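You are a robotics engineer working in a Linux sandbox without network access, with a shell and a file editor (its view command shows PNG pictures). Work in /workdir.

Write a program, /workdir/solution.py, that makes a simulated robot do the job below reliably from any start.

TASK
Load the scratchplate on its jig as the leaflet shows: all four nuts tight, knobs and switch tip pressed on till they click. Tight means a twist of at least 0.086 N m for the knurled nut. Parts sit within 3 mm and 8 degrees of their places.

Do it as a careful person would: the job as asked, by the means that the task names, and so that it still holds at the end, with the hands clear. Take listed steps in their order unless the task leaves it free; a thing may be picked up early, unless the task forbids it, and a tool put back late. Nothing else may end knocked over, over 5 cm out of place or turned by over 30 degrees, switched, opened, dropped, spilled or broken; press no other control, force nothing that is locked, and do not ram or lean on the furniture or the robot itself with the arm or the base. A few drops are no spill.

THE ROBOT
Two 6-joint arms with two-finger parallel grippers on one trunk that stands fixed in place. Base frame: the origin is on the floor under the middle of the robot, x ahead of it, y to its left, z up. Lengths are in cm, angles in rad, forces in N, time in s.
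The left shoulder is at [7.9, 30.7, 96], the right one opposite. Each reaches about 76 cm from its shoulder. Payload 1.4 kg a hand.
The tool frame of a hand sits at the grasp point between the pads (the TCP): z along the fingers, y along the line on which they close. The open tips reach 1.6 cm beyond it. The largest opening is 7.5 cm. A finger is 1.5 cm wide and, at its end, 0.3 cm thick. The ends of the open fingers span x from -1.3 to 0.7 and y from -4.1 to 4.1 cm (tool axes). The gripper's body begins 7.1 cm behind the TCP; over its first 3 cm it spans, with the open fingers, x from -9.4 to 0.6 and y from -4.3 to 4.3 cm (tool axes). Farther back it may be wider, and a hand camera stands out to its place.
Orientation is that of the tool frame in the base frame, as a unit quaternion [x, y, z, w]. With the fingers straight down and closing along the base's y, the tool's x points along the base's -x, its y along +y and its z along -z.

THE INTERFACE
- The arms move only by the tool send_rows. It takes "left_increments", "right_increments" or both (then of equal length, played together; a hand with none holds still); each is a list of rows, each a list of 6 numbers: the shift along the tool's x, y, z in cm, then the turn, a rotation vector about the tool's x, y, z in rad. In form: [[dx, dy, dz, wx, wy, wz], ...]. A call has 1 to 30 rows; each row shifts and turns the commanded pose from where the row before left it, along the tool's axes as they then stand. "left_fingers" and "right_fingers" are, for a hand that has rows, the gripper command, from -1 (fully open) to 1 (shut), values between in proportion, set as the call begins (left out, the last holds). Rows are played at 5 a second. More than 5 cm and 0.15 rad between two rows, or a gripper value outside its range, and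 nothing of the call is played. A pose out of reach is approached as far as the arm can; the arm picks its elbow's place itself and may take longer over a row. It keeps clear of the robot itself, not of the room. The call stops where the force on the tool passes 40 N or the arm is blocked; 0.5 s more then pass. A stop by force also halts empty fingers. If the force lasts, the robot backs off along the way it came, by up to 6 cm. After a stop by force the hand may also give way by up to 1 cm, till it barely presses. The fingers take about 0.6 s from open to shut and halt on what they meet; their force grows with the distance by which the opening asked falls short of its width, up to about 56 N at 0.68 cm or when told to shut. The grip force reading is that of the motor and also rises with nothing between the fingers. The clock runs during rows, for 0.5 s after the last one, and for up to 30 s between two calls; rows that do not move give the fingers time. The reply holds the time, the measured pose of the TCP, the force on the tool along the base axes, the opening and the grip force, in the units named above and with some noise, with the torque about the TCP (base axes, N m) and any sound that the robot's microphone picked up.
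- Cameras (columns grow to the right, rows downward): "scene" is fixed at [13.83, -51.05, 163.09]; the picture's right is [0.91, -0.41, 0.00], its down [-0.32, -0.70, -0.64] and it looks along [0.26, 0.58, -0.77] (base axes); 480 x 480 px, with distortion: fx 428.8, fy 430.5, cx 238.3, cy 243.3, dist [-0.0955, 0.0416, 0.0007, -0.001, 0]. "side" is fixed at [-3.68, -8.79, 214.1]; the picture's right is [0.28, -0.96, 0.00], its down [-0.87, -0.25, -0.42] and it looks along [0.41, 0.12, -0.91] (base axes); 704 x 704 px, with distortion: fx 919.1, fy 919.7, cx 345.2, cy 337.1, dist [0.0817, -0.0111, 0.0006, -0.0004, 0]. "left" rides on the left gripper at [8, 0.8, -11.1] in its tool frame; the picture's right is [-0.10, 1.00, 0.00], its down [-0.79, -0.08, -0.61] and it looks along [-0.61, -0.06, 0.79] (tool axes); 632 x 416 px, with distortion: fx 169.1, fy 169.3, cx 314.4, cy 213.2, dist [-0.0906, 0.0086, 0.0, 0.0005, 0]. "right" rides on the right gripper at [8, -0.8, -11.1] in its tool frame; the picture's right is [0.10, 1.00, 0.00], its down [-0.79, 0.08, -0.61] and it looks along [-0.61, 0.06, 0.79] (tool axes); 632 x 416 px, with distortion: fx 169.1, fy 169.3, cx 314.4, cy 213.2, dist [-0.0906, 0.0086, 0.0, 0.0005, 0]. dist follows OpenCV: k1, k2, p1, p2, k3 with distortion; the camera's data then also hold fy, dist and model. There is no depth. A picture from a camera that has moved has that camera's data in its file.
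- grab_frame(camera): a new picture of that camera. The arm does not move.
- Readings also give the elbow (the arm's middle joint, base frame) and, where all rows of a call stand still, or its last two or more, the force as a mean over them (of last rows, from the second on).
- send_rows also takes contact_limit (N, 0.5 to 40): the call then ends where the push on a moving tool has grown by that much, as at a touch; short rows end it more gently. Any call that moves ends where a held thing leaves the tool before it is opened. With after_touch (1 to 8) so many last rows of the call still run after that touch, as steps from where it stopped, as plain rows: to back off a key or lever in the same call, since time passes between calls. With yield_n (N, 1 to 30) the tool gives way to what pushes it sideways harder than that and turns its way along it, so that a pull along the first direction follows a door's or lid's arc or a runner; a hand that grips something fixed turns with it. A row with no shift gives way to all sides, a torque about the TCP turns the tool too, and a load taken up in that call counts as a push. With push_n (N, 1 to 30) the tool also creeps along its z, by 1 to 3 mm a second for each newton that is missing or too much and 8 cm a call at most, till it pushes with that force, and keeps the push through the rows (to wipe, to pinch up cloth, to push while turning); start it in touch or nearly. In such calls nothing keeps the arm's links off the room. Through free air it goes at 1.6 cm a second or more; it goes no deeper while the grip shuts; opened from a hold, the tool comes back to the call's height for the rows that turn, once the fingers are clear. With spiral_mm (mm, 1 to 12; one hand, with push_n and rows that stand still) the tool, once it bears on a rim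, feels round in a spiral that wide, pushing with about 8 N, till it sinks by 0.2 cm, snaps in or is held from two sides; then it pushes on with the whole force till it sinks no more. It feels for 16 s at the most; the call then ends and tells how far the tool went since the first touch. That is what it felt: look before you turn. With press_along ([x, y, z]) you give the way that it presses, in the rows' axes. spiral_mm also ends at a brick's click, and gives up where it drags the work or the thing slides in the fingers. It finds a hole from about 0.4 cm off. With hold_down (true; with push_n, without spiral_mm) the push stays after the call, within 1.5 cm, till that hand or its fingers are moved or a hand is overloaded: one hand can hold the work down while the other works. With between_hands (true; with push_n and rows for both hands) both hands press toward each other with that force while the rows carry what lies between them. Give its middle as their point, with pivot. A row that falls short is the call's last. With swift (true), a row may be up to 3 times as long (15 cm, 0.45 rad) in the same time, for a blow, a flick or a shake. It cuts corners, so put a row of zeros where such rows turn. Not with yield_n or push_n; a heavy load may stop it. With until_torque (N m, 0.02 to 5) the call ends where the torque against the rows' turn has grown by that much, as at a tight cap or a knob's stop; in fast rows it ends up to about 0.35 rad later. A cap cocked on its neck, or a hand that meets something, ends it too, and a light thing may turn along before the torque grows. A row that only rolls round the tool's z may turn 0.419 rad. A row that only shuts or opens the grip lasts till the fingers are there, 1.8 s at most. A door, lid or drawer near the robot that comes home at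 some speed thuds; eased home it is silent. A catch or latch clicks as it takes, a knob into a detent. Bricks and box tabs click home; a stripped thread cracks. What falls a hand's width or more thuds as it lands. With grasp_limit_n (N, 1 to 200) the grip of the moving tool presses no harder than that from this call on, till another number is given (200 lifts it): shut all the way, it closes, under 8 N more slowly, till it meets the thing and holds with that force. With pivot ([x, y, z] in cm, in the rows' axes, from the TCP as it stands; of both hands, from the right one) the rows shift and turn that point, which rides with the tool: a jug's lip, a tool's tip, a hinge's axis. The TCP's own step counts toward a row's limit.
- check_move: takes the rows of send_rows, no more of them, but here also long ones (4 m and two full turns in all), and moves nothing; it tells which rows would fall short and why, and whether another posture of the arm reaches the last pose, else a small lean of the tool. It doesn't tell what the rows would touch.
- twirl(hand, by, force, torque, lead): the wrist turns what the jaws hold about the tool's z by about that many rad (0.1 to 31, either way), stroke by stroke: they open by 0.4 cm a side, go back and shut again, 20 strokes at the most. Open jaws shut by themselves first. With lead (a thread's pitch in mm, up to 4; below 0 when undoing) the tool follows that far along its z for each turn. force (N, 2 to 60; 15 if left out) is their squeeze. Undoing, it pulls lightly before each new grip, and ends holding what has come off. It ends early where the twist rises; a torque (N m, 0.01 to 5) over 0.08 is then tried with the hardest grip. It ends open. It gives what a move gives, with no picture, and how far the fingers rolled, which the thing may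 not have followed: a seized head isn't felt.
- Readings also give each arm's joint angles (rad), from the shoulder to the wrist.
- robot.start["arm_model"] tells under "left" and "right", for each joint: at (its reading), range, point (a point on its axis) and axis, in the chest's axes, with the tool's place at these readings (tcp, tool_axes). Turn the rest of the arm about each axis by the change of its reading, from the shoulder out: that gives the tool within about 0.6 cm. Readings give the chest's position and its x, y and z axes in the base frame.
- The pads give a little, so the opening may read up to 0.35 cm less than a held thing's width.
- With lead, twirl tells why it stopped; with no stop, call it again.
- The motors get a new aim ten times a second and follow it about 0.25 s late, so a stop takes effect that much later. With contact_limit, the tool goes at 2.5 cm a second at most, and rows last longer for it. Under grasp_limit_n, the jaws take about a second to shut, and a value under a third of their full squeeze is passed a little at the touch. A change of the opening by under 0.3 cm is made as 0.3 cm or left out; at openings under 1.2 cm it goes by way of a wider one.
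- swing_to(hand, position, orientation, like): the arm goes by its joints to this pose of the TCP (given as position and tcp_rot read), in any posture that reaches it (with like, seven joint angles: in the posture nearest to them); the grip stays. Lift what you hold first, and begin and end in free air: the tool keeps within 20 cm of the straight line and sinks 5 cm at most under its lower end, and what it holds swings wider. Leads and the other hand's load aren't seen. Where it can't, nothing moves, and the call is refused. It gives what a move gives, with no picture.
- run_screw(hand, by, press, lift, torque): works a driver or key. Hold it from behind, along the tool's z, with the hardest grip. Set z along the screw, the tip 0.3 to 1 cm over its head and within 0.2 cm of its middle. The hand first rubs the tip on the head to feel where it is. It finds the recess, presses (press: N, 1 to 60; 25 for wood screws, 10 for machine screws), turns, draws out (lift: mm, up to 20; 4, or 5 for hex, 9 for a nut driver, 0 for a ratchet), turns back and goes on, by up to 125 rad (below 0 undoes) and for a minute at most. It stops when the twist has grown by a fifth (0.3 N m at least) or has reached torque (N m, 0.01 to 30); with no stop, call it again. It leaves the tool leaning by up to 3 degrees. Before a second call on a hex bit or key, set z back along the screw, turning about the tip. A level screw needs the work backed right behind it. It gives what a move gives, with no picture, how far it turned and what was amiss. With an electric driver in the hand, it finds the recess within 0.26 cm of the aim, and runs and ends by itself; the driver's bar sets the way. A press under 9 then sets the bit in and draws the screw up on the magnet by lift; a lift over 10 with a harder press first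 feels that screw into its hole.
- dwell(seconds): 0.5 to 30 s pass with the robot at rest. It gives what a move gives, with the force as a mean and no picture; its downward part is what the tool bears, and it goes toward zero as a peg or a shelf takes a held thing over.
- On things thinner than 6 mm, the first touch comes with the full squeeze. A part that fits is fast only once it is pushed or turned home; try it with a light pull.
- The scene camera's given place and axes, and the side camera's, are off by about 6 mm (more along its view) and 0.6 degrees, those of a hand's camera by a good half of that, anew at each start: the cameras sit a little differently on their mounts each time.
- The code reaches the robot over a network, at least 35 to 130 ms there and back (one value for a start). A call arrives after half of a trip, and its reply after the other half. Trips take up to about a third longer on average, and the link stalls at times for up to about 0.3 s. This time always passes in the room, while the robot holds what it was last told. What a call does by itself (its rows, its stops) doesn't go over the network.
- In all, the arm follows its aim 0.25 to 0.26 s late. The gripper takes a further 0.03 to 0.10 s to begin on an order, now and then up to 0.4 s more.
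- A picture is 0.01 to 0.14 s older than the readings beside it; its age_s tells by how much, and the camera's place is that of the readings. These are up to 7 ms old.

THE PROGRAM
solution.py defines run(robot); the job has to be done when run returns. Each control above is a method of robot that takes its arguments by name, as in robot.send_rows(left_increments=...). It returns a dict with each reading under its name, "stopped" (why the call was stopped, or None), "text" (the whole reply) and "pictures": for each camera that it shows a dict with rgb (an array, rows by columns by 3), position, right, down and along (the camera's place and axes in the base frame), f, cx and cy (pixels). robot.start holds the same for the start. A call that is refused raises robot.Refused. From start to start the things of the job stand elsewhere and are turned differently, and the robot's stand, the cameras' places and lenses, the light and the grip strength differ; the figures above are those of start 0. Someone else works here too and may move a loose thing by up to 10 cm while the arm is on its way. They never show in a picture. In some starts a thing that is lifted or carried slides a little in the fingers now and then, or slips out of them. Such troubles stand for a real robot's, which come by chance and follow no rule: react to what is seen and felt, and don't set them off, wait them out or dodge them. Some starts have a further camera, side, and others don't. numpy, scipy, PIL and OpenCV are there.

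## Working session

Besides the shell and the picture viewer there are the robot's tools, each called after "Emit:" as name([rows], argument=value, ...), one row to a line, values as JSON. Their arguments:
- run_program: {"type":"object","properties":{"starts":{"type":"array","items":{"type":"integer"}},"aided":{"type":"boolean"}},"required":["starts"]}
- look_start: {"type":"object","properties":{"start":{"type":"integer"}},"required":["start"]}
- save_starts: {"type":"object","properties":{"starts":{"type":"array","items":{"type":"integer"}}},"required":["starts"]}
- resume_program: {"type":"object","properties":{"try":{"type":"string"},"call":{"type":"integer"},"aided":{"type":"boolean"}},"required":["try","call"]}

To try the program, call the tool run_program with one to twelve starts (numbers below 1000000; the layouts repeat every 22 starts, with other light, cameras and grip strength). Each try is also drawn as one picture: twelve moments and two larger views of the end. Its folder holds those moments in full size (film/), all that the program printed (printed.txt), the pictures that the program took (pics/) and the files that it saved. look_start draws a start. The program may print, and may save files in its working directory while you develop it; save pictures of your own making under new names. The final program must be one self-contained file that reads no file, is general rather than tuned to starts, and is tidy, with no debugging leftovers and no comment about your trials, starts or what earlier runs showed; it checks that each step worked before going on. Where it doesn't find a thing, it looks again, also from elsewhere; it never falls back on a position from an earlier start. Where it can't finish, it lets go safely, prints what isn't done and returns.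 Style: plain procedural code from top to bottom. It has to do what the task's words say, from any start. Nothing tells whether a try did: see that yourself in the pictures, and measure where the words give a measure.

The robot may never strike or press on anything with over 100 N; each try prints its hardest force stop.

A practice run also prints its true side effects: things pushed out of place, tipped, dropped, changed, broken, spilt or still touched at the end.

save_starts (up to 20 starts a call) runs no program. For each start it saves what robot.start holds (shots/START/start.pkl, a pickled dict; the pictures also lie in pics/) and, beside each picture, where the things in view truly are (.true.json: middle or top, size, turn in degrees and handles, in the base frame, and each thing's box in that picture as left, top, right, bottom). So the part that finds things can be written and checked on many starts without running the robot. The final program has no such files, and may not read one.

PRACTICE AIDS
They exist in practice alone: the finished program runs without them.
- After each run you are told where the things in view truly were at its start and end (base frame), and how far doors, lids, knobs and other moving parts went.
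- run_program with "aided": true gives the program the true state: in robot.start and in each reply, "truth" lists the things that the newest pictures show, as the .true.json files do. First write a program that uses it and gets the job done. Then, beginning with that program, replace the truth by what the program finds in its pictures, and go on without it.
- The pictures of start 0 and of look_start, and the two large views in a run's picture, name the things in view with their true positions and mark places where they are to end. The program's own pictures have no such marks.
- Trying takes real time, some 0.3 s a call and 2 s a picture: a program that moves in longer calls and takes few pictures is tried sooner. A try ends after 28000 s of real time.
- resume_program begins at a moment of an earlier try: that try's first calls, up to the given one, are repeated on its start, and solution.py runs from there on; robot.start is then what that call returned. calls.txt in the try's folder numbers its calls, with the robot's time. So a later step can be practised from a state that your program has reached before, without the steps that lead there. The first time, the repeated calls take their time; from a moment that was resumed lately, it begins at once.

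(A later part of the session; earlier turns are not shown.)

```bash
cd /workdir && cat src/d_plan.py
```

```text
# ---------------------------------------------------------------- the room

POSTS = [(6.8, 10.4), (7.0, -5.6), (-6.2, 10.4)]
POST_TOP = 3.6
MAP_CELL = 0.1
MAP_X, MAP_Y = np.arange(-45, 30, MAP_CELL), np.arange(-70, 40, MAP_CELL)
MARGINS = (0.1, 0.25, 0.5)

# The robot's own beam and its left pedestal as boxes. Balls round the wrist and round the hand: their middles, and
# the radii that they need toward the robot and toward the wall.
ROBOT_BOXES = np.array([[(-6, -42.6, 78.7), (15.1, 42.6, 85)], [(-6, 24.4, 80), (9.6, 35.6, 98.5)]])
WRIST_BALLS = [((0, 0, 0), 4.3, 3.3), ((4.5, 0, 0), 4.3, 3.5), ((0, 0, 7.4), 4.3, 4.0)]
HAND_BALLS = [((8.5, 0, -11.5), 3.3, 2.1)] + [((x, side * y, z), *radii) for side in (1, -1) for x, y, z, *radii in (
    (0, 4, -8.5, 3.7, 1.5), (-8.5, 4, -8.5, 3.7, 1.5), (0, 3.5, 0.5, 2.7, -np.inf), (-3, 4.5, -4, 2.85, -np.inf))]


def cells(points):
    return (np.clip((points[..., 0] - MAP_X[0]) / MAP_CELL + 0.5, 0, len(MAP_X) - 1).astype(int),
            np.clip((points[..., 1] - MAP_Y[0]) / MAP_CELL + 0.5, 0, len(MAP_Y) - 1).astype(int))


def round_kernel(radius):
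    return cv2.getStructuringElement(cv2.MORPH_ELLIPSE, (2 * int(round(radius / MAP_CELL)) + 1,) * 2)


def paint(parts):
    """A map of the heights of the jig and of some parts."""
    blocks = [(JIG_TOP, JIG_OUTLINE)] + [(POST_TOP, disc(1.2, post)) for post in POSTS]
    for part in parts:
        for solid in bodies(part["kind"]):
            points = apply(part["pose"], corners(solid))
            blocks.append((points[:, 2].max(), points[:, :2]))
    heights = np.zeros((len(MAP_X), len(MAP_Y)), np.float32)
    for height, outline in sorted(blocks, key=lambda block: block[0]):
        spots = np.round((outline - [MAP_X[0], MAP_Y[0]])[:, ::-1] / MAP_CELL * 16).astype(np.int32)
        cv2.fillConvexPoly(heights, cv2.convexHull(spots), float(height), shift=4)
    return heights


def level_tops():
    """A map of the heights of what a part can lie on."""
    return paint([part for part in state["parts"] if part["kind"] in ("plate", "strip")])


def support(point):
    return float(level_tops()[cells(np.asarray(point))])


def map_room(views):
    """Find the bare bench top, the wall at its side, and what else stands on it."""
    layers = [colour_layer([view], "green", 0.0, MAP_X[::4], MAP_Y[::4]) for view in views]
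    green = cv2.resize(np.sort(layers, 0)[-2], (len(MAP_Y), len(MAP_X))) > 0.45
    near = (MAP_X > -22) & (MAP_X < 5)
    state["wall"] = MAP_Y[green[near].mean(0) > 0.4].max(initial=14.0) + 0.3
    front = MAP_X[green[:, (MAP_Y > -40) & (MAP_Y < 14)].mean(1) > 0.5].min(initial=-10.0)
    known = cv2.dilate(paint(state["parts"]), round_kernel(1.5)) + cv2.dilate(paint([]), round_kernel(4.0)) > 0
    other = (~green & ~known & (MAP_X > front + 1.5)[:, None] & (MAP_Y < state["wall"] - 1.5)).astype(np.uint8)
    thin, bulky = (cv2.morphologyEx(other, cv2.MORPH_OPEN, round_kernel(radius)) for radius in (0.4, 1.5))
    state["stand"] = paint([part for part in state["parts"] if part["kind"] == "plate"]) > paint([])
    state["ground"] = np.minimum(2.5 * MAP_CELL * cv2.distanceTransform(bulky, cv2.DIST_L2, 3)
                                 + np.float32(0.7) * thin, 14)
    state["ground"][:, MAP_Y > state["wall"]] = 99
    loose = [part for part in state["parts"] if part["kind"] not in ("plate", "strip")]
    state["bare"] = green | (cv2.dilate(paint(loose) - paint([]), round_kernel(1.0)) > 0) & (state["ground"] == 0)


def height_maps(but=None):
    """Heights of everything but one part, widened by each of the margins."""
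    heights = np.maximum(state["ground"], paint([part for part in state["parts"] if part is not but]))
    return [cv2.dilate(heights, round_kernel(margin)) for margin in MARGINS]


def finger_probes(levels, spacing):
    rows = []
    for z in levels:
        back, thick = (np.interp(-z, (-1.6, 1.16, 4.84, 7), values)
                       for values in ((-0.5, -2.9, -6.3, -7.5), (0.28, 0.76, 2.3, 2.6)))
        rows += [(0.63, 0, z), (0.63, thick / 2, z), (back, 0, z)]
        rows += [(0.63 + share * (back - 0.63), thick + share * (0.28 - thick), z)
                 for share in np.linspace(0, 1, int((0.63 - back) / spacing) + 2)]
    return np.array(rows)


TIP_PROBES = finger_probes((1.6, 1.3, 1.0, 0.6, 0.2, -0.3, -0.8, -1.4), 0.3)
ROOT_PROBES = finger_probes(np.arange(-2.0, -7.0, -0.8), 0.9)
BODY_PROBES = np.array([(x, y, z) for x in np.linspace(0.7, -9.4, 7) for y in np.linspace(-4.6, 4.6, 7) for z in (-7, -10.2)]
                       + [(x, y, z) for x, z in ((3, -10.5), (5, -10.8), (7, -11.2), (9.0, -10.3), (10.5, -12.2)) for y in (-2.1, 0, 2.1)])


def clearance(poses, opening, maps, extra=np.zeros((0, 3))):
    """How many of the margins the hand, and extra points in its frame, keep at each pose."""
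    def clear(points, layers, gap):
        spots = np.einsum("kij,nj->kni", poses[:, :3, :3], points) + poses[:, None, :3, 3]
        index = cells(spots)
        return sum((spots[..., 2] > layer[index] + gap).all(1).astype(int) for layer in layers)

    tips, roots = (np.vstack([on_finger(probes, side, opening) for side in (1, -1)]) for probes in (TIP_PROBES, ROOT_PROBES))
    return (clear(np.vstack([tips, extra]), maps, 0.02) * clear(roots, maps[2:], 0.2)
            * clear(BODY_PROBES, maps[2:], 0.4))


def arm_room(hand, poses):
    """The arm's slack at bench poses; negative also where it would meet the wall or the robot, or was blocked lately."""
    reads = read_pose(hand, poses)
    joints = inverse(hand, reads)[0]
    link = shift(apply(reads, WRIST)) @ turn(2, joints[:, 0]) @ turn(1, joints[:, 1:4].sum(1) - np.pi)
    room, bench = slack(hand, reads), inv(state["bench"] @ to_pose(state[hand]["errors"][:6]))
    for frames, balls in ((link, WRIST_BALLS), (reads, HAND_BALLS)):
        for point, to_robot, to_wall in balls:
            middle = apply(frames, point)
            mirrored = middle * [1, SIDE[hand], 1]
            gaps = [np.linalg.norm(mirrored - np.clip(mirrored, *block), axis=1) - to_robot for block in ROBOT_BOXES]
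            room = np.minimum(room, 0.15 * np.min(gaps + [state["wall"] - apply(bench, middle)[:, 1] - to_wall], 0))
    for posture in state[hand]["barred"]:
        room = np.minimum(room, np.linalg.norm(joints - posture, axis=1) - 0.08)
    return room


def raised(pose, by):
    return shift(0, 0, by) @ pose


def merit(hand, poses, opening, maps):
    """How good tool poses are to come down to; minus infinity where they are not possible."""
    scores = np.full(len(poses), -np.inf)
    room = arm_room(hand, poses)
    good = np.flatnonzero(room > 0.08)
    if len(good):
        room = np.minimum(room[good], arm_room(hand, raised(poses[good], 6)) + 0.05)
        margins = clearance(poses[good], opening, maps) * (room > 0.08)
        scores[good] = np.array([-np.inf, -2.0, -0.7, 0.0])[margins] + 5 * (np.minimum(room, 0.4) - 0.4)
    return scores


# ------------------------------------------------------------------ travel

PARKING = {"left": (28, 30, 95), "right": (28, -38, 95)}


def outward(hand, point):
    """The heading from an arm's shoulder to a bench point."""
    way = np.asarray(point)[:2] - apply(inv(state["bench"]), [6, 30 * SIDE[hand], 96])[:2]
    return np.arctan2(way[1], way[0])


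def easiest(hand, corner, heading=None):
    """The pose at a place that the arm takes most easily."""
    leans = np.arange(-0.5, 0.9, 0.1)
    poses = hand_pose(corner, outward(hand, corner) if heading is None else heading, leans)
    return poses[np.argmax(np.minimum(arm_room(hand, poses), 0.45) - 0.1 * abs(leans - 0.15))]


def held_probes(hand):
    part = state[hand]["held"]
    if part is None:
        return np.zeros((0, 3))
    return apply(part["grip"], np.vstack([edge_points(solid["outline"], height, 0.5)[:, 0] for solid in bodies(part["kind"])
                                          for height in (solid["bottom"], solid["top"])]))


def by_joints(hand, start, end):
    """Bench poses between two, with all joints turning evenly."""
    first, last = inverse(hand, read_pose(hand, np.array([start, end])))[0]
    count = int(max(norm(corner_of(end) - corner_of(start)) / 2.6, norm(last - first) / 0.12)) + 2
    return list(true_pose(hand, forward(hand, np.linspace(first, last, count + 1)[1:-1])))


def crossings(hand, up, over):
    """Ways from one pose to another, as lists of poses between them, the plainest first."""
    yield []
    yield by_joints(hand, up, over)
    middle = (corner_of(up) + corner_of(over)) / 2
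    for nearer, higher in ((0, 0), (0, 4), (8, 4), (16, 8)):
        via = easiest(hand, middle + apply(turn(2, outward(hand, middle)), (-nearer, 0, higher)))
        yield by_joints(hand, up, via) + [via] + by_joints(hand, via, over)


def travel(hand, goal, opening=None, settled=True):
    """Go straight up, across at a safe height and straight down to a pose."""
    arm = state[hand]
    start, maps, extra = arm["aim"], height_maps(arm["held"]), held_probes(hand)
    a, b = corner_of(start), corner_of(goal)
    width = max(reading(hand, "gripper_width"), opening or 0)
    floor = min(0.03, arm_room(hand, np.array([start, goal])).min() - 0.03)
    for below, margins in ((0.7, 3), (0.3, 1)):
        for height in (0, 4, 5.5, 7, 8.5, 10, 12, 15, 19):
            up, over = raised(start, max(0, height - a[2])), raised(goal, max(0, height - b[2]))
            ends = np.array([up, over])
            if arm_room(hand, ends).min() < floor or clearance(raised(ends, -below), width, maps, extra).min() < margins:
                continue
            for via in crossings(hand, up, over):
                corners_on_way = [up] + via + [over]
                path = np.array(sum((between(p, q, 0.7) for p, q in zip(corners_on_way, corners_on_way[1:])), []))
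                if arm_room(hand, path).min() > floor and clearance(raised(path, -below), width, maps, extra).min() >= margins:
                    poses = [up, up] * int(height > a[2]) + via + [over] + [over, goal] * int(height > b[2])
                    arm["parked"] = False
                    if settle(hand, *poses, within=0.15, opening=opening) if settled else move(hand, *poses, opening=opening):
                        return
                    raise barring(hand, goal, "the arm was stopped on its way")
    raise barring(hand, goal, "there is no free way")


def barring(hand, goal, why):
    """Keep the planning away from a pose that the arm did not get to; returns the exception that says so."""
    state[hand]["barred"].append(inverse(hand, read_pose(hand, goal))[0])
    return Blocked(why)


def back_off():
    """After an arm was blocked, move it a little: up if it is low, else to where it has most room."""
    for hand in SIDE:
        if not state[hand]["parked"]:
            here = where(hand)
            ways = np.array([(0, 0, 3)] if corner_of(here)[2] < 7 else
                            [(x, y, z) for x in (-2, 0, 2) for y in (-2, 0, 2) for z in (0, 2)])
            way = state["bench"][:3, :3] @ ways[np.argmax(arm_room(hand, shift(ways) @ here))]
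            play(hand, [shift(way * share) @ state[hand]["command"] for share in (0.3, 0.7, 1, 1)])
            state[hand]["aim"] = where(hand)


def park(hand):
    """Put an arm up and out of the other one's way."""
    if not state[hand]["parked"]:
        goal = true_pose(hand, hand_pose(PARKING[hand], 0, 0))
        halfway = (corner_of(state[hand]["aim"]) + corner_of(goal)) / 2
        if corner_of(state[hand]["aim"])[2] < 14:
            travel(hand, easiest(hand, [*halfway[:2], 15.0]), settled=False)
        move(hand, goal, step=4)
        state[hand]["parked"] = True


# ------------------------------------------------------------------- grips

PAD = np.array([(0.62, 0, 1.6), (-0.49, 0, 1.57), (-1.3, 0, 0.64), (-1.3, 0, -1.16), (0.64, 0, -1.16)])
ALONG, ACROSS, ANY_WAY = (0, np.pi), (-np.pi / 2, np.pi / 2), np.arange(24) * np.pi / 12

LEANS = (*np.arange(-0.6, 0.65, 0.1), *np.arange(0.7, 1.01, 0.05))
HANDY = (-18, -5)
OFF_MIDDLE = (0, -1.2, 1.2, -2.0, 2.0, -2.6, 2.6)

# Where each kind may be held: the place (x, y), the lowest point of the fingers, the height of the contact,
# the width, the headings, and how much worse it is than the best grip.
GRIPS = {
    "pickup": [(x, 0, 0.65, 1.55, 1.39, ALONG, 0.5 * abs(x)) for x in OFF_MIDDLE] + [(0, 0, 0.65, 1.55, 6.6, ACROSS, 1.5)],
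    "cap": [(x, 0, floor, contact, 1.84, ALONG, worse + 0.5 * abs(x)) for x in OFF_MIDDLE
            for floor, contact, worse in ((0.6, 1.3, 0), (1.15, 1.55, 1.2))] + [(0, 0, 0.6, 1.3, 6.98, ACROSS, 2.0)],
    "switch": [(0, 0, 1.75, 2.25, 1.76, ALONG, 0), (0, 0, 1.75, 2.25, 1.53, ACROSS, 0), (0, 0, 2.62, 3.0, 0.87, ANY_WAY, 1.2)],
    "jack": [(0, 0, 1.4, 1.9, 1.85, ALONG, 0), (0, 0, 1.4, 1.9, 2.35, ACROSS, 0), (0, 0, 2.28, 2.7, 0.91, ANY_WAY, 1.2)],
    "pot": [(0, 0, 0.55, 1.0, 2.38, np.add.outer(ALONG, (-0.2, 0, 0.2)).ravel(), 0),
            (0, 0, 1.42, 1.9, 0.86, ANY_WAY, 0.5)],
    "plate": [(0.4, 4.8, -0.3, 0.1, 3.68, (0,), 0.3), (0.4, -0.8, -0.3, 0.1, 3.68, (0,), 0)],
    "nut": [(0, 0, -0.2, 0.2, 1.52, ANY_WAY, 0), (0, 0, 0.04, 0.25, 1.52, ANY_WAY, 0.6)],
    "knob": [(0, 0, 0.35, 0.8, 1.9, ANY_WAY, 0)],
    "tip": [(0, 0, 0.5, 0.9, 0.84, ANY_WAY, 0)],
}


def pad_pose(lean, floor, contact):
    """Tool pose, heading along x, whose pads end at a floor and have their middle on the z axis at the contact."""
    pose = hand_pose((0, 0, 0), 0, lean)
    outline = apply(pose, PAD)
    pose, outline = raised(pose, floor - outline[:, 2].min()), outline + [0, 0, floor - outline[:, 2].min()]
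    crossings = [p[0] + (q[0] - p[0]) * (contact - p[2]) / (q[2] - p[2])
                 for p, q in zip(outline, np.roll(outline, -1, 0)) if (p[2] - contact) * (q[2] - contact) < 0]
    lowest = outline[outline[:, 2] < floor + (contact - floor) / 3, 0].mean()
    return shift(-(0.7 * np.mean(crossings) + 0.3 * lowest), 0, 0) @ pose


def grips(kind, tight):
    """Ways to hold a kind: tool poses in its frame, widths and merits. tight adds poorer ones for narrow places."""
    offsets = [(0, 0)] + [(-0.33, 0), (0.3, 0), (0, 0.35), (-0.33, 0.35)] * tight
    rows = [(flat(x, y, heading) @ shift(forth, 0, up) @ pad_pose(lean, floor, contact), width,
             -worse - 0.8 * abs(lean - 0.15) - 2 * (abs(forth) + up))
            for x, y, floor, contact, width, headings, worse in GRIPS[kind] for forth, up in offsets if up < contact - floor
            for lean in LEANS for heading in headings]
    return [np.array(column) for column in zip(*rows)]


def merits(hand, poses, openings, maps):
    scores = np.zeros(len(poses))
    for opening in np.unique(openings):
        scores[openings == opening] = merit(hand, poses[openings == opening], min(opening, FULL_OPENING), maps)
    return scores


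def approaches(hand, pose, ways, maps, slants=()):
    """For each way to hold a part at a pose: the merit, the tool's pose and its opening when it comes down.

    The hand may also come at one of some slants, rolled and turned; the part then rights itself between the pads."""
    tools, widths = pose @ ways[0], ways[1]
    options = [(0.0, tools, widths + 1.1), (-0.8, tools, widths + 0.6)]
    options += [(np.where(widths < 3, -2.0, -np.inf), tools @ shift(0, aside, 0), widths + 1.2) for aside in (-0.48, 0.48)]
    pads = shift(apply(tools, (0, 0, 1.3))) @ turn(2, np.arctan2(tools[:, 1, 1], tools[:, 0, 1]) - np.pi / 2)
    may_sink = np.clip(corner_of(tools)[:, 2] - pose[2, 3] - 0.05, 0, 0.4)
    for bank, skew in slants:
        for gap, worse in ((1.2, 0.8), (0.8, 2.0)):
            openings = widths + gap + 2 * abs(skew)
            lifts = shift(0, 0, np.maximum(openings / 2 * np.sin(abs(bank)) - may_sink, 0))
            options.append((np.where(widths < 3, -worse - 18 * bank ** 2 - 4 * abs(skew), -np.inf),
                            lifts @ pads @ turn(2, skew) @ turn(0, bank) @ inv(pads) @ tools, openings))
    scores = np.array([bonus + merits(hand, poses, openings, maps) for bonus, poses, openings in options])
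    best = np.argmax(scores, 0), np.arange(len(tools))
    poses, openings = (np.array([option[k] for option in options])[best] for k in (1, 2))
    return scores[best], inv(pose) @ poses, openings


def slants_for(kind, tight):
    """The rolls and turns of the hand that a kind puts up with."""
    long = kind in ("pickup", "cap")
    banks = (-0.4, -0.22, 0, 0.22, 0.4) * long or (-0.52, -0.38, -0.22, 0.22, 0.38, 0.52) * (tight and kind not in ("plate", "nut"))
    return [(bank, skew) for bank in banks for skew in ((-0.4, -0.2, 0, 0.2, 0.4) if long and tight else (0,)) if bank or skew]


def twins(kind, pose):
    """The poses in which a kind looks the same."""
    return pose @ turn(2, np.arange(0, 2 * np.pi - 0.01, np.pi / 12 if kind in ROUND else PERIODS.get(kind, np.pi)))


def best_move(hand, start, targets, ways, maps):
    """The best way from some approaches to one of some targets; its merit is minus infinity if there is none."""
    scores, tools, openings = start
    usable = np.flatnonzero(np.isfinite(scores))
    best = dict(merit=-np.inf)
    for target in targets if len(usable) else ():
        total = (scores + ways[2])[usable] + merits(hand, target @ ways[0][usable], ways[1][usable] + 0.6, maps)
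        if total.max() > best["merit"]:
            k = usable[np.argmax(total)]
            best = dict(merit=total.max(), hand=hand, approach=tools[k], opening=min(openings[k], FULL_OPENING),
                        grip=ways[0][k], width=ways[1][k], target=target)
    return best


def free_places(kind, stance, maps, count=10):
    """Poses in which a kind, standing as it does about the origin, fits on the bare bench: a group for each handy spot."""
    room = cv2.distanceTransform((state["bare"] & (maps[0] == 0)).astype(np.uint8), cv2.DIST_L2, 3) * MAP_CELL
    points = points_of(kind, stance)[:, :2]
    outline = edge_points(points[ConvexHull(points).vertices], 0, 0.6)[:, 0]
    spots = np.stack(np.meshgrid(np.arange(-27, 6.0), np.arange(-46, 18.0), indexing="ij"), -1).reshape(-1, 2)
    spots, yaws = spots[room[cells(spots)] > 0.8], np.arange(12) * np.pi / 6
    gaps = np.array([room[cells(spots[:, None] + apply(turn(2, yaw), outline)[:, :2])].min(1) for yaw in yaws]).T
    costs = np.linalg.norm(spots - HANDY, axis=1) - 5 * np.minimum(gaps, 2.0).mean(1)
    chosen = []
    for k in np.argsort(costs):
        if len(chosen) < count and gaps[k].max() > 0.5 and all(norm(spots[k] - spots[other]) > 5.5 for other in chosen):
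            chosen.append(k)
    return [flat(*spots[k], yaws[gaps[k] > 0.5]) @ stance for k in chosen]


def stops(part, maps):
    """Groups of poses in which a part can be set down on its way, the likeliest group first."""
    kind = part["kind"]
    if kind == "plate":
        x, y = part["pose"][:2, 3]
        ways = [(dx, dy) for dx in np.arange(0, -10, -1.0) for dy in (0, 1, 2)]
        return [[resting(kind, x + dx, y + dy, yaw) for yaw in (0, -0.15, -0.3)]
                for dx, dy in sorted(ways, key=lambda way: way[0] ** 2 + 5 * way[1] ** 2)]
    period = 0.1 if kind in ROUND else PERIODS.get(kind, np.pi)
    return [group[(yaw_of(group) + 0.01) % (2 * np.pi) < period] for group in free_places(kind, np.eye(4), maps)]


def plan_drag(part, targets, ways, maps):
    """The best way to drag a flat-topped part with the fingertips to where it is easier to take."""
    pose, base, top = part["pose"], bodies(part["kind"])[0], bodies(part["kind"])[-1]
    free = (maps[0] == 0).astype(np.uint8)
    room = (cv2.distanceTransform(free, cv2.DIST_L2, 3) - cv2.distanceTransform(1 - free, cv2.DIST_L2, 3)) * MAP_CELL
    outline = apply(pose, base["rim"][:, 0])
    spots = apply(pose, (top["rim"][:, 0] - 0.3 * top["rim"][:, 2])[::2] + [0, 0, top["top"]])
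    index, heading, lean = (grid.ravel() for grid in np.meshgrid(
        np.arange(len(spots)), np.arange(-1.2, 1.21, 0.2), np.arange(0.1, 0.95, 0.1)))
    tools = {hand: hand_pose(spots[index], outward(hand, pose[:3, 3]) + heading, lean) for hand in SIDE}
    starts = {hand: merit(hand, tools[hand], 0.0, maps) - lean - (hand == "right") for hand in SIDE}
    best = dict(merit=-np.inf, final=False)
    for length in (3, 5.5, 8):
        for angle in np.pi + np.arange(-7, 9) * np.pi / 8:
            way = np.array([np.cos(angle), np.sin(angle), 0])
            gaps = room[cells(outline + np.linspace(0, length, 12)[:, None, None] * way)].min(1)
            if gaps.min() < min(gaps[0], 0.5) - 0.1 or not state["bare"][cells(pose[:3, 3] + length * way)]:
                continue
            ahead = apply(inv(pose), spots + 1.3 * way)
            steady = (ahead @ base["planes"][:-2, :3].T + base["planes"][:-2, 3]).max(1) < 0
            for hand in SIDE:
                scores = np.where(steady[index], starts[hand], -np.inf)
                likely = np.argsort(-scores)[:150]
                scores = np.min([scores[likely]] + [merit(hand, shift(share * length * way) @ tools[hand][likely], 0.0, maps)
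                                                    for share in (0.33, 0.67, 1)], 0) - 1.5 - 0.1 * length
                if scores.max() > best["merit"]:
                    start = approaches("left", shift(length * way) @ pose, ways, maps)
                    onward = max(best_move("left", start, targets, ways, maps)["merit"], (start[0] + ways[2]).max() - 2, -7)
                    if 0.5 * scores.max() + onward > best["merit"]:
                        best = dict(merit=0.5 * scores.max() + onward, hand=hand, drag=length * way, final=False,
                                    approach=inv(pose) @ tools[hand][likely[np.argmax(scores)]])
    return best


def plan_move(part, target, tight=False):
    """The next move that brings a part to a target: straight there, or to a place where it can be taken anew."""
    kind, maps = part["kind"], height_maps(part)
    ways, targets = grips(kind, tight), twins(kind, target)
    starts = {hand: approaches(hand, part["pose"], ways, maps, slants_for(kind, tight)) for hand in SIDE}
    plan = dict(best_move("left", starts["left"], targets, ways, maps), final=True)
    for group in stops(part, maps) if plan["merit"] < -2.5 else ():
        for stop in group:
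            firsts = [best_move(hand, starts[hand], twins(kind, stop), ways, maps) for hand in SIDE]
            first = max(firsts, key=lambda option: option["merit"] - 0.3 * (option.get("hand") == "right"))
            if first["merit"] - 1.0 > plan["merit"]:
                onward = max(best_move("left", approaches("left", stop, ways, maps), targets, ways, maps)["merit"], -9)
                total = min(first["merit"], onward) + 0.3 * max(first["merit"], onward) - 1.0
                if total > plan["merit"]:
                    plan = dict(first, merit=total, final=False, onward=onward)
        if plan.get("onward", -9) > -1.6 and plan["merit"] > -8.0:
            break
    if tight:
        return plan
    if plan["merit"] < -3.2 and kind in ("pickup", "knob") and part.get("drags", 0) < 3:
        plan = max(plan, plan_drag(part, targets, ways, maps), key=lambda option: option["merit"])
    if plan["merit"] < -5:
        plan = max(plan, plan_move(part, target, True), key=lambda option: option["merit"])
    if not np.isfinite(plan["merit"]) and kind == "cap":
        plan = plan_drag(part, targets, ways, maps)
    return plan


def plan_righting(part):
    """The next move for a fallen part: nearly a quarter turn toward upright, or to a place where there is room for that."""
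    kind, pose, maps = part["kind"], part["pose"], height_maps(part)
    body = np.vstack([corners(solid) for solid in bodies(kind) if np.ptp(solid["outline"]) > 1 or kind == "tip"])
    top = pose[:3, 2] if pose[2, 2] > -0.8 else pose[:3, 1]
    lying = grounded(kind, turn(2, -np.arctan2(top[1], top[0])) @ pose)
    low, high = apply(lying, body).min(0), apply(lying, body).max(0)
    lying, contact, (length, width, _) = shift(*-(low + high)[:2] / 2) @ lying, (low + high)[2] / 2, high - low
    standing = grounded(kind, turn(1, -1.3) @ lying, 0.05)
    rows = [(inv(lying) @ flat(x, 0, heading) @ pad_pose(lean, max(0.06, contact - 0.55), contact), size,
             -2 * x - 0.5 * abs(lean - 0.15) - 4 * max(0, -0.45 - lean) - (headings is ACROSS))
            for headings, size, places in ((ALONG, width, (0, 0.2, 0.4)), (ACROSS, length, (0,))) if size < 7
            for x in places for heading in headings for lean in np.arange(-0.65, 0.9, 0.05)]
    ways = [np.array(column) for column in zip(*rows)]
    turning = [ways[0], ways[1], np.where(ways[1] == width, ways[2], -np.inf)]

    def best(starts, targets, ways):
        return max((best_move(hand, starts[hand], targets, ways, maps) for hand in SIDE),
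                   key=lambda option: option["merit"] - 0.7 * (option.get("hand") == "right"))

    groups, rising = free_places(kind, lying, maps, 6), inv(lying) @ standing
    starts = {hand: approaches(hand, pose, ways, maps) for hand in SIDE}
    plan = best(starts, [stop @ rising for group in groups for stop in group], turning)
    starts = {hand: approaches(hand, pose, ways, maps, [(0, -0.3), (0, 0.3)]) for hand in SIDE}
    for group in groups:
        for stop in group if plan["merit"] < -3.5 else ():
            first = best(starts, [stop], ways)
            if first["merit"] - 1.5 > plan["merit"]:
                onward = best({hand: approaches(hand, stop, ways, maps) for hand in SIDE}, group @ rising, turning)
                if min(first["merit"], onward["merit"]) - 1.5 > plan["merit"]:
                    plan = dict(first, merit=min(first["merit"], onward["merit"]) - 1.5)
    return dict(plan, final=False)
```

```bash
cd /workdir && cat src/e_hands.py
```

```text
# ------------------------------------------------------------------ survey

LOOKOUTS = {"left": [(-8, 6), (-19, 9), (-19, -6), (-19, -22), (-19, -38), (-6, -32), (-4, -14)],
            "right": [(-14, -20), (-6, -22), (-6, -38), (-20, -40), (-20, -26)]}


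def lookout(hand, spot, height=13.0):
    """A pose within reach that has the hand's camera as nearly as may be over a spot."""
    heading = outward(hand, spot)
    back, lean = (grid.ravel() for grid in np.meshgrid(np.arange(0, 40, 2.0), (-0.3, -0.15, 0, 0.15, 0.3), indexing="ij"))
    poses = hand_pose((0, 0, height), heading, lean)
    way = np.array(spot) - np.outer(back, [np.cos(heading), np.sin(heading)]) - apply(poses, (8, 0, -11))[:, :2]
    poses = shift(*way.T) @ poses
    return poses[np.argmax(arm_room(hand, poses) > 0.1)]


def vantage(hand, point, bearing):
    """A free pose from which the hand's camera sees a point closely and slantwise from a bearing, or None."""
    heading, lean, slant, distance = (grid.ravel() for grid in np.meshgrid(
        np.arange(24) * np.pi / 12, np.arange(-0.3, 1.0, 0.15), (0.6, 0.75, 0.9), (13.0, 15.0, 17.0, 20.0, 23.0), indexing="ij"))
    way = np.stack([np.cos(bearing) * np.cos(slant), np.sin(bearing) * np.cos(slant), np.sin(slant)], -1)
    cameras = hand_pose((0, 0, 0), heading, lean) @ state[hand]["mount"]
    cameras[:, :3, 3] = point + way * distance[:, None]
    poses, (right, down, along) = cameras @ inv(state[hand]["mount"]), apply(inv(cameras), point).T
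    framed = (abs(right) < 1.45 * along) & (down > -0.95 * along) & (down < 0.25 * abs(right) - 0.12 * along)
    maps = height_maps()
    scores = merit(hand, raised(poses, -0.7), FULL_OPENING, maps) - 0.25 * distance - 2 * slant
    scores[~framed | (clearance(raised(poses, -0.8), FULL_OPENING, maps) < 3)] = -np.inf
    return poses[np.argmax(scores)] if np.isfinite(scores.max()) else None


def take_turn(hand):
    """Get the other arm out of the way. The right one is calibrated when it is first needed."""
    park("right" if hand == "left" else "left")
    if hand == "right" and not state[hand]["practised"]:
        state[hand]["practised"] = True
        look_round(hand, LOOKOUTS[hand][:2])
        practise(hand)


def view_from(hand, pose, opening=FULL_OPENING):
    """A list with the view from a pose; it is empty if the arm does not get there."""
    try:
        travel(hand, pose, opening, settled=False)
    except Blocked:
        back_off()
        return []
    return [look(hand)]


def look_round(hand, spots, height=13.0):
    """Views from over some spots."""
    take_turn(hand)
    return [view for spot in spots for view in view_from(hand, lookout(hand, spot, height))]


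def practise(hand):
    """Views of the jig in varied postures, which teach the arm its errors."""
    views = []
    for corner, heading, opening in (((-2, -4, 8), -0.5, 5.0), ((2, 4, 8), 0.4, 3.5), ((-12, -8, 9), 0.7, 7.5),
                                     ((-14, 2, 9), -0.9, 6.0), ((-16, -14, 9), 1.3, 7.5)):
        pose = easiest(hand, corner, heading)
        if arm_room(hand, pose[None])[0] > 0.1:
            views += view_from(hand, pose, opening)
    return views


def of_kind(kind, placed=None):
    return [part for part in state["parts"] if part["kind"] == kind and placed in (None, part["placed"])]


def add_missing(views, least, region=BENCH_REGION):
    """Add the parts that the views show and that are not known yet; True if none is missing then."""
    for kind, count in COUNTS.items():
        missing = count - len(of_kind(kind))
        if missing:
            state["parts"] += [part for score, part in identify(views, kind, state["parts"], region)[:missing] if score > least]
    return all(len(of_kind(kind)) == count for kind, count in COUNTS.items())


def survey():
    """Find the jig, calibrate the left arm on it, and find the parts and the room round them."""
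    park("right")
    find_jig()
    look("left")
    views = look_round("left", LOOKOUTS["left"]) + practise("left")
    if not add_missing(views, 1.25):
        views += look_round("left", [(2, 10), (4, -16), (-14, 14)], 10.0) + look_round("right", LOOKOUTS["right"])
        add_missing(views, 0.9)
    map_room(views)


def views_round(point):
    """Close views of a point from two sides."""
    views = []
    for hand in SIDE:
        for aside in (0.8, -0.8, 0.0, 1.5, -1.5, 2.4, -2.4):
            pose = vantage(hand, point, outward(hand, point) + np.pi + aside) if len(views) < 2 else None
            if pose is not None:
                take_turn(hand)
                views += view_from(hand, pose)
    return views


def check_places(part, views, checked, bias):
    """Look closely at the likeliest places of a part; add to the checked ones how well it fits there, and in what pose."""
    kind, near, fits = part["kind"], part["pose"][:2, 3], []

    def fitted(views, point):
        fit, pose = fit_stance(views, kind, point, surroundings(dict(pose=shift(point))), bias)
        return fit - np.interp(norm(point[:2] - near), (12, 25), (0, 0.15)), pose

    for point in blots(views, kind, near, 5):
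        fits.append(fitted(nearest_views(views, shift(point), 3), point))
        note("  blot", centre_of(kind, fits[-1][1]), fits[-1][0], fits[-1][1][2, 2])
    for fit, pose in sorted(fits, key=lambda one: -one[0])[:3]:
        point = centre_of(kind, pose)
        if fit > 0.45 and all(norm(point - centre_of(kind, other)) > 1.0 for _, other in checked):
            state["parts"].append(dict(kind=kind, pose=pose, placed=False))
            close = views_round(point)
            state["parts"].pop()
            fit, pose = fitted(close + nearest_views(views, pose, 3 - len(close)), point)
            checked.append((fit - 0.2 * (not close), right_way_up(close, kind, pose) if kind in HOLES and bias < 0.3 else pose))
            note("  close", centre_of(kind, pose), fit, checked[-1][1][2, 2], len(close), tr(dict(kind=kind, pose=pose)))
            if fit > 0.9:
                return


def seek(part, fallen=False):
    """Look for a part that is not where it was thought to be: near there first, then all over the bench."""
    state["parts"] = [one for one in state["parts"] if one is not part]
    kind, (x, y), views, checked = part["kind"], part["pose"][:2, 3], [], []
    bias = 0.04 if fallen or not upright(part) else 0.3
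    for hand, spots, least in (("left", [(max(x - 6, -24), min(y + 3, 9)), (max(x - 8, -24), y - 8)], 0.7),
                               ("left", LOOKOUTS["left"], 0.6), ("right", LOOKOUTS["right"], 0.5)):
        views += look_round(hand, spots)
        found = [] if kind in COATS and kind != "nut" else [
            (score / 2, one["pose"]) for score, one in identify(views, kind, state["parts"], BENCH_REGION)[:1]]
        if kind in COATS and not (found and found[0][0] > least and not fallen):
            check_places(part, views, checked, bias)
        fit, pose = max(found + checked, key=lambda one: one[0], default=(0, None))
        if fit > least:
            part.update(pose=pose, views=[])
            state["parts"].append(part)
            return
    raise Trouble("the %s was not found" % kind)


def inspect_tip(tip):
    """Find from two sides how the switch tip lies or stands, and which of its ends is the open one."""
    for _ in range(4):
        middle, axis = apply(tip["pose"], (0, 0, 0.78)), tip["pose"][:3, 2]
        along = np.arctan2(axis[1], axis[0]) if abs(axis[2]) < 0.8 else outward("left", middle) + 0.75 * np.pi
        views, ends = [], []
        for hand, quarters in (("left", (0, 2)), ("right", (0, 2)), ("left", (1, 3)), ("right", (1, 3))):
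            for quarter in quarters if hand == "left" or not ends or quarters[0] else ():
                pose = vantage(hand, middle, along + quarter * np.pi / 2) if len(views) < 2 else None
                if pose is not None and quarter not in ends:
                    take_turn(hand)
                    views += view_from(hand, pose)
                    ends = (ends + [quarter])[:len(views)]
        tip["pose"], miss = fit_tip(views, tip["pose"]) if len(views) > 1 else (tip["pose"], np.inf)
        middle, axis = apply(tip["pose"], (0, 0, 0.78)), tip["pose"][:3, 2]
        rays = [view["pose"][:3, 3] - middle for view in views]
        end_on = [hollowness(view, middle, axis, 1.56, 0.84) for view, ray in zip(views, rays) if abs(ray @ axis) > 0.48 * norm(ray)]
        note("tip", ends, miss, apply(tip["pose"], (0, 0, 0.78)), axis, end_on)
        if miss < 0.3 and end_on:
            if sum(end * (hollow - 0.085) for hollow, end in end_on) > 0:
                tip["pose"] = tip["pose"] @ shift(0, 0, 1.56) @ turn(0, np.pi)
            tip["views"] = views
            return
        if miss > 0.6:
            seek(tip)
    raise Trouble("the switch tip could not be made out")


# ---------------------------------------------------------- pick and place

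SQUEEZE = {"cap": 20, "pickup": 30, "plate": 55, "nut": 30, "switch": 30}


def height_of(part):
    return points_of(part["kind"], part["pose"])[:, 2].max()


def surroundings(part):
    """The solids that may hide a part."""
    near = [one for one in state["parts"] if norm(one["pose"][:2, 3] - part["pose"][:2, 3]) < 16]
    return solids(near, part) + [JIG_BODY["planes"]]


def level_frame(tool, point):
    """Level axes at a point, with y along the line on which the fingers close."""
    return flat(point[0], point[1], np.arctan2(tool[1, 1], tool[0, 1]) - np.pi / 2, point[2])


def refit_held(hand, view, spread, pose=None):
    """Refine where the held part sits in the hand; returns how well its edges fit."""
    part = state[hand]["held"]
    pose = part["pose"] if pose is None else pose
    frame = level_frame(view["tool"], apply(view["tool"], (0, 0, 1)))
    part["pose"], fit = fit_pose([view], SHAPES[part["kind"]], pose, np.array(spread), surroundings(part), frame)
    part["grip"] = inv(view["tool"]) @ part["pose"]
    return fit


def find_again(part, view):
    """Correct a loose part's pose by a close view; False if the part has to be planned for anew."""
    kind, before = part["kind"], part["pose"]
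    if kind == "tip":
        found, miss = fit_tip(part["views"] + [view] * 3, before)
        seen = miss < 0.35 and found[:3, 2] @ before[:3, 2] > 0.9
        note("  tip", miss, to_six(inv(before) @ found))
    else:
        found, edges, colours = pin_down([view], kind, before, 0.7, surroundings(part))
        seen = edges + colours > 0.6
        note("  fit", edges, colours, to_six(inv(before) @ found), view["agree"])
    part["doubted"] = not seen and not part.get("doubted")
    if part["doubted"]:
        inspect_tip(part) if kind == "tip" else seek(part, "home" in part or "misses" in part)
    if not seen:
        return not part["doubted"]
    part["pose"] = found
    return norm(found[:3, 3] - before[:3, 3]) < 0.5


def pick(part, plan):
    """Take a part as planned. False if it stood elsewhere or was missed; its pose is then found anew."""
    hand, kind = plan["hand"], part["kind"]
    take_turn(hand)
    tool = part["pose"] @ plan["approach"]
    above = height_of(part) + 0.9 - corner_of(tool)[2]
    travel(hand, raised(tool, above), plan["opening"])
    note("pick", kind, hand, hand_angles(tool))
    if not find_again(part, look(hand)):
        return False
    found = part["pose"]
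    tool = found @ plan["approach"]
    move(hand, raised(tool, above - 0.3), tool, step=0.7, shake=6)
    blocked = lag(hand)[2] < -0.3
    width = 0.0 if blocked else fingers(hand, 0, SQUEEZE.get(kind, 45))
    note("  lag", lag(hand), "width", width, plan["width"], reading(hand, "finger_force"), tr(part))
    crosswise = kind == "switch" and upright(part) and min(width, plan["width"]) > 1.35 and (width > 1.59) != (plan["width"] > 1.6)
    if crosswise or not -0.45 < width - plan["width"] < 0.2:
        fingers(hand, plan["opening"])
        move(hand, raised(tool, above))
        part.update(pose=found @ turn(2, crosswise * np.pi / 2), views=[], misses=part.get("misses", 0) + 1)
        if part["misses"] % 2 == 0 and not crosswise:
            seek(part, True)
        return False
    state[hand]["held"] = part
    if kind == "nut" and 1.0 < found[2, 3] < 2.0:
        state["parts"].append(dict(kind="peg", pose=shift(*found[:2, 3]), placed=True))
    part.update(grip=inv(where(hand)) @ found, planned=inv(plan["grip"]), width=width, placed=False, views=[], home=found)
    view = look(hand, steady=False)
    guess = view["tool"] @ inv(plan["grip"])
    if np.allclose(plan["grip"][:3, :3], plan["approach"][:3, :3]):
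        guess = raised(guess, found[2, 3] - guess[2, 3])
        guess[:3, :3] = found[:3, :3]
        along = level_frame(view["tool"], found[:3, 3])[:3, 0]
        guess[:3, 3] += along * ((found[:3, 3] - guess[:3, 3]) @ along)
    part["grip"] = inv(view["tool"]) @ guess
    if kind != "tip":
        fit = refit_held(hand, view, (0.15, 0.04, 0.03, 0.005, 0.01, 0.04 * (kind not in ROUND)), guess)
        note("  held", fit, to_six(part["grip"] @ plan["grip"]), view["agree"])
    carry(hand, view["tool"])
    points = shown_edges(view, SHAPES[kind], part["pose"], surroundings(part))[:, 0]
    part["looks"] = (points, grain_round(view, part["pose"][None], points)) if len(points) > 10 else None
    return True


def familiarity(view, part, poses):
    """For each of some poses: how much a view shows the held part there as it looked when it was taken."""
    if part["looks"] is None:
        return np.zeros(len(poses))
    points, grain = part["looks"]
    return (grain_round(view, poses, points) * grain).sum((1, 2, 3)) / ((grain ** 2).sum() + 1)


def slid(hand, view):
    """Find the held part's place in the fingers anew; True if it has slid too far to be put in like that."""
    part = state[hand]["held"]
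    if reading(hand, "gripper_width") < min(part["width"] - 0.4, 0.3):
        raise Dropped(hand)
    shape, others, frame = SHAPES[part["kind"]], surroundings(part), level_frame(view["tool"], apply(view["tool"], (0, 0, 1)))
    if part["kind"] == "plate":
        before, (part["pose"], fit) = part["pose"], fit_plate([view], part["pose"], frame)
        part["grip"] = inv(view["tool"]) @ part["pose"]
        note("  plate slid?", fit, to_six(inv(before) @ part["pose"]), tr(part))
        return fit < 0.4 or norm(to_six(inv(before) @ part["pose"]) * [1, 1, 1, 5, 5, 5]) > 0.9
    sinkings = np.arange(0, 0.6, 0.04)
    scores = familiarity(view, part, raised(part["pose"], -sinkings))
    if scores.max() > max(0.6, scores[0] + 0.03):
        part["pose"] = raised(part["pose"], -sinkings[np.argmax(scores)])
        part["grip"] = inv(view["tool"]) @ part["pose"]
    x, z = (grid.ravel() for grid in np.meshgrid(np.linspace(-0.24, 0.24, 5), np.linspace(-0.24, 0.24, 5)))

    def search(forth, up, pitch):
        poses = frame @ shift(forth + x, 0, up + z) @ turn(1, pitch) @ inv(frame) @ part["pose"]
        scores = (familiarity(view, part, poses) + (part["kind"] != "tip") * edge_scores([view], shape, poses, others)
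                  - 0.12 * abs(forth + x) - 0.04 * abs(up + z) - 0.2 * abs(pitch))
        return poses[np.argmax(scores)], scores.max()

    before = search(0, 0, 0)[1]
    found, after = max((search(forth, up, pitch) for forth in (-1.2, -0.6, 0, 0.6, 1.2) for up in (-1.2, -0.6, 0, 0.6)
                        for pitch in (-0.45, -0.3, -0.18, -0.09, 0, 0.09, 0.18, 0.3, 0.45)), key=lambda fit: fit[1])
    note("  slid?", scores[0], scores.max(), sinkings[np.argmax(scores)], before, after, to_six(inv(frame) @ found @ inv(part["pose"]) @ frame)[::2], part["pose"][:3, 3], tr(part))
    if after < before + 0.18:
        return False
    part.update(pose=found, grip=inv(view["tool"]) @ found)
    return True


def misfit(part, target):
    """How far a part is from a target sideways, and how far it is turned."""
    off = to_six(inv(target) @ part["pose"])
    return norm(off[:2]), abs(off[5]) * (part["kind"] not in ROUND)


def align(hand, target, within=0.07):
    """Bring the held part to a pose in free air, by the picture."""
    part = state[hand]["held"]
    for _ in range(3):
        settle(hand, target @ inv(part["grip"]), within=0.06, tries=2)
        view = look(hand)
        note("  align", to_six(inv(target) @ part["pose"]), view["agree"])
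        aside, turned = misfit(part, target)
        if aside < within and turned < 0.01:
            break
    return view


def descend(hand, pose, wiggle=0.04):
    """Go slowly down to a pose, circling a little on the way."""
    start = state[hand]["aim"]
    way = to_six(inv(start) @ pose)
    count = 3 + int(6 * norm(way[:3]))
    path = [shift(wiggle * np.cos(k), wiggle * np.sin(k)) @ start @ to_pose(way * k / count) for k in range(1, count)]
    return glide(hand, path + [pose])


def let_go(hand, gap=0.3):
    """Take the pressure off, open a little and go up clear of the part."""
    part = state[hand]["held"]
    move(hand, where(hand), shake=4)
    fingers(hand, part["width"] + 0.2 + 2 * gap)
    state[hand]["held"] = None
    here = state[hand]["aim"]
    move(hand, raised(here, height_of(part) + 0.9 - corner_of(here)[2]), step=0.8, rest=1)


def set_down(hand, pose):
    """Let the held part down at a pose on the bench."""
    part = state[hand]["held"]
    kind = part["kind"]
    travel(hand, raised(pose, 0.6) @ inv(part["grip"]))
    if slid(hand, look(hand)):
        descend(hand, raised(state[hand]["aim"], points_of(kind, pose)[:, 2].min() - points_of(kind, part["pose"])[:, 2].min() - 0.15))
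    else:
        descend(hand, raised(pose, -0.1) @ inv(part["grip"]))
    carry(hand, where(hand))
    let_go(hand)
    middle = points_of(kind, part["pose"]).mean(0)
    if pose[2, 2] > 0.8:
        pose = flat(0, 0, yaw_of(pose), REST_HEIGHTS[kind] if kind == "plate" else support(middle))
    part["pose"] = shift(*(middle - points_of(kind, pose).mean(0))[:2]) @ pose


def put_aside(hand):
    """Put the held part down to take it anew: on a bare place, or else where it was taken from."""
    part = state[hand]["held"]
    kind, maps, home = part["kind"], height_maps(part), part["home"]
    level = grounded(kind, shift(*-home[:2, 3]) @ home, 0.3 * (kind == "nut"))
    poses = np.vstack([home[None]] + ([] if kind == "plate" else free_places(kind, level, maps)))
    tools = poses @ inv(part["planned"])
    angles = np.array([hand_angles(tool)[0] - outward(hand, tool[:3, 3]) for tool in tools])
    scores = merit(hand, tools, part["width"] + 0.8, maps) - 0.04 * np.linalg.norm(poses[:, :2, 3] - HANDY, axis=1)
    scores[0] = -20
    set_down(hand, poses[np.argmax(scores - 0.3 * abs(wrap(angles)))])


def drag(part, plan):
    """Set the shut fingers on a part's top, drag it over the bench as planned, and look where it has got to."""
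    hand, way = plan["hand"], plan["drag"]
    take_turn(hand)
    travel(hand, raised(part["pose"] @ plan["approach"], 1.3), 0.0)
    note("drag", part["kind"], hand, hand_angles(state[hand]["aim"]), way, tr(part))
    if find_again(part, look(hand)):
        tool, part["drags"] = part["pose"] @ plan["approach"], part.get("drags", 0) + 1
        settle(hand, raised(tool, 0.6), within=0.08)
        shares = np.r_[0, 0, 0, np.linspace(0, 1, int(norm(way) / 0.25))]
        glide(hand, shift(np.outer(shares, way)) @ tool, np.minimum(0.15 * np.arange(len(shares)), 0.2 + 0.2 * part["drags"]), 0.5)
        note("  dragged", lag(hand)[:3])
        move(hand, raised(state[hand]["aim"], 2.0), step=0.6)
        part["pose"] = shift(way) @ part["pose"]
        seek(part)
        note("  now", part["pose"][:3, 3], tr(part))


def bring(part, target, put):
    """Take a part to its place, where put(hand, target) fits it, and cope with what goes wrong on the way."""
    stuck = 0
    for hand in SIDE:
        state[hand]["barred"] = []
    for _ in range(18):
        try:
            for hand in SIDE:
                if state[hand]["held"]:
                    put_aside(hand)
            if not any(one is part for one in state["parts"]):
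                seek(part, True)
            if part["kind"] == "tip" and not part["views"]:
                inspect_tip(part)
            plan = plan_move(part, target) if upright(part) else plan_righting(part)
            note("plan", part["kind"], plan.get("hand"), plan["final"], plan["merit"])
            if not np.isfinite(plan["merit"]):
                stuck += 1
                if stuck > 2:
                    raise Trouble("no way was found to take the " + part["kind"])
                for hand in SIDE:
                    state[hand]["barred"] = []
                seek(part)
            elif "drag" in plan:
                drag(part, plan)
            elif not pick(part, plan):
                continue
            elif not plan["final"]:
                set_down(plan["hand"], plan["target"])
                if part["kind"] in COATS and part["home"][2, 2] < 0.8:
                    seek(part, True)
            elif put(plan["hand"], plan["target"]):
                part["placed"] = True
                return
        except Dropped as dropped:
            hand = dropped.args[0]
            carry(hand, where(hand))
            note("DROPPED", part["kind"], part["pose"][:3, 3], tr(part))
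            state[hand]["held"] = None
            state["parts"] = [one for one in state["parts"] if one is not part]
        except Blocked as blocked:
            note("BLOCKED", blocked)
            back_off()
    raise Trouble("the %s could not be put in its place" % part["kind"])
```

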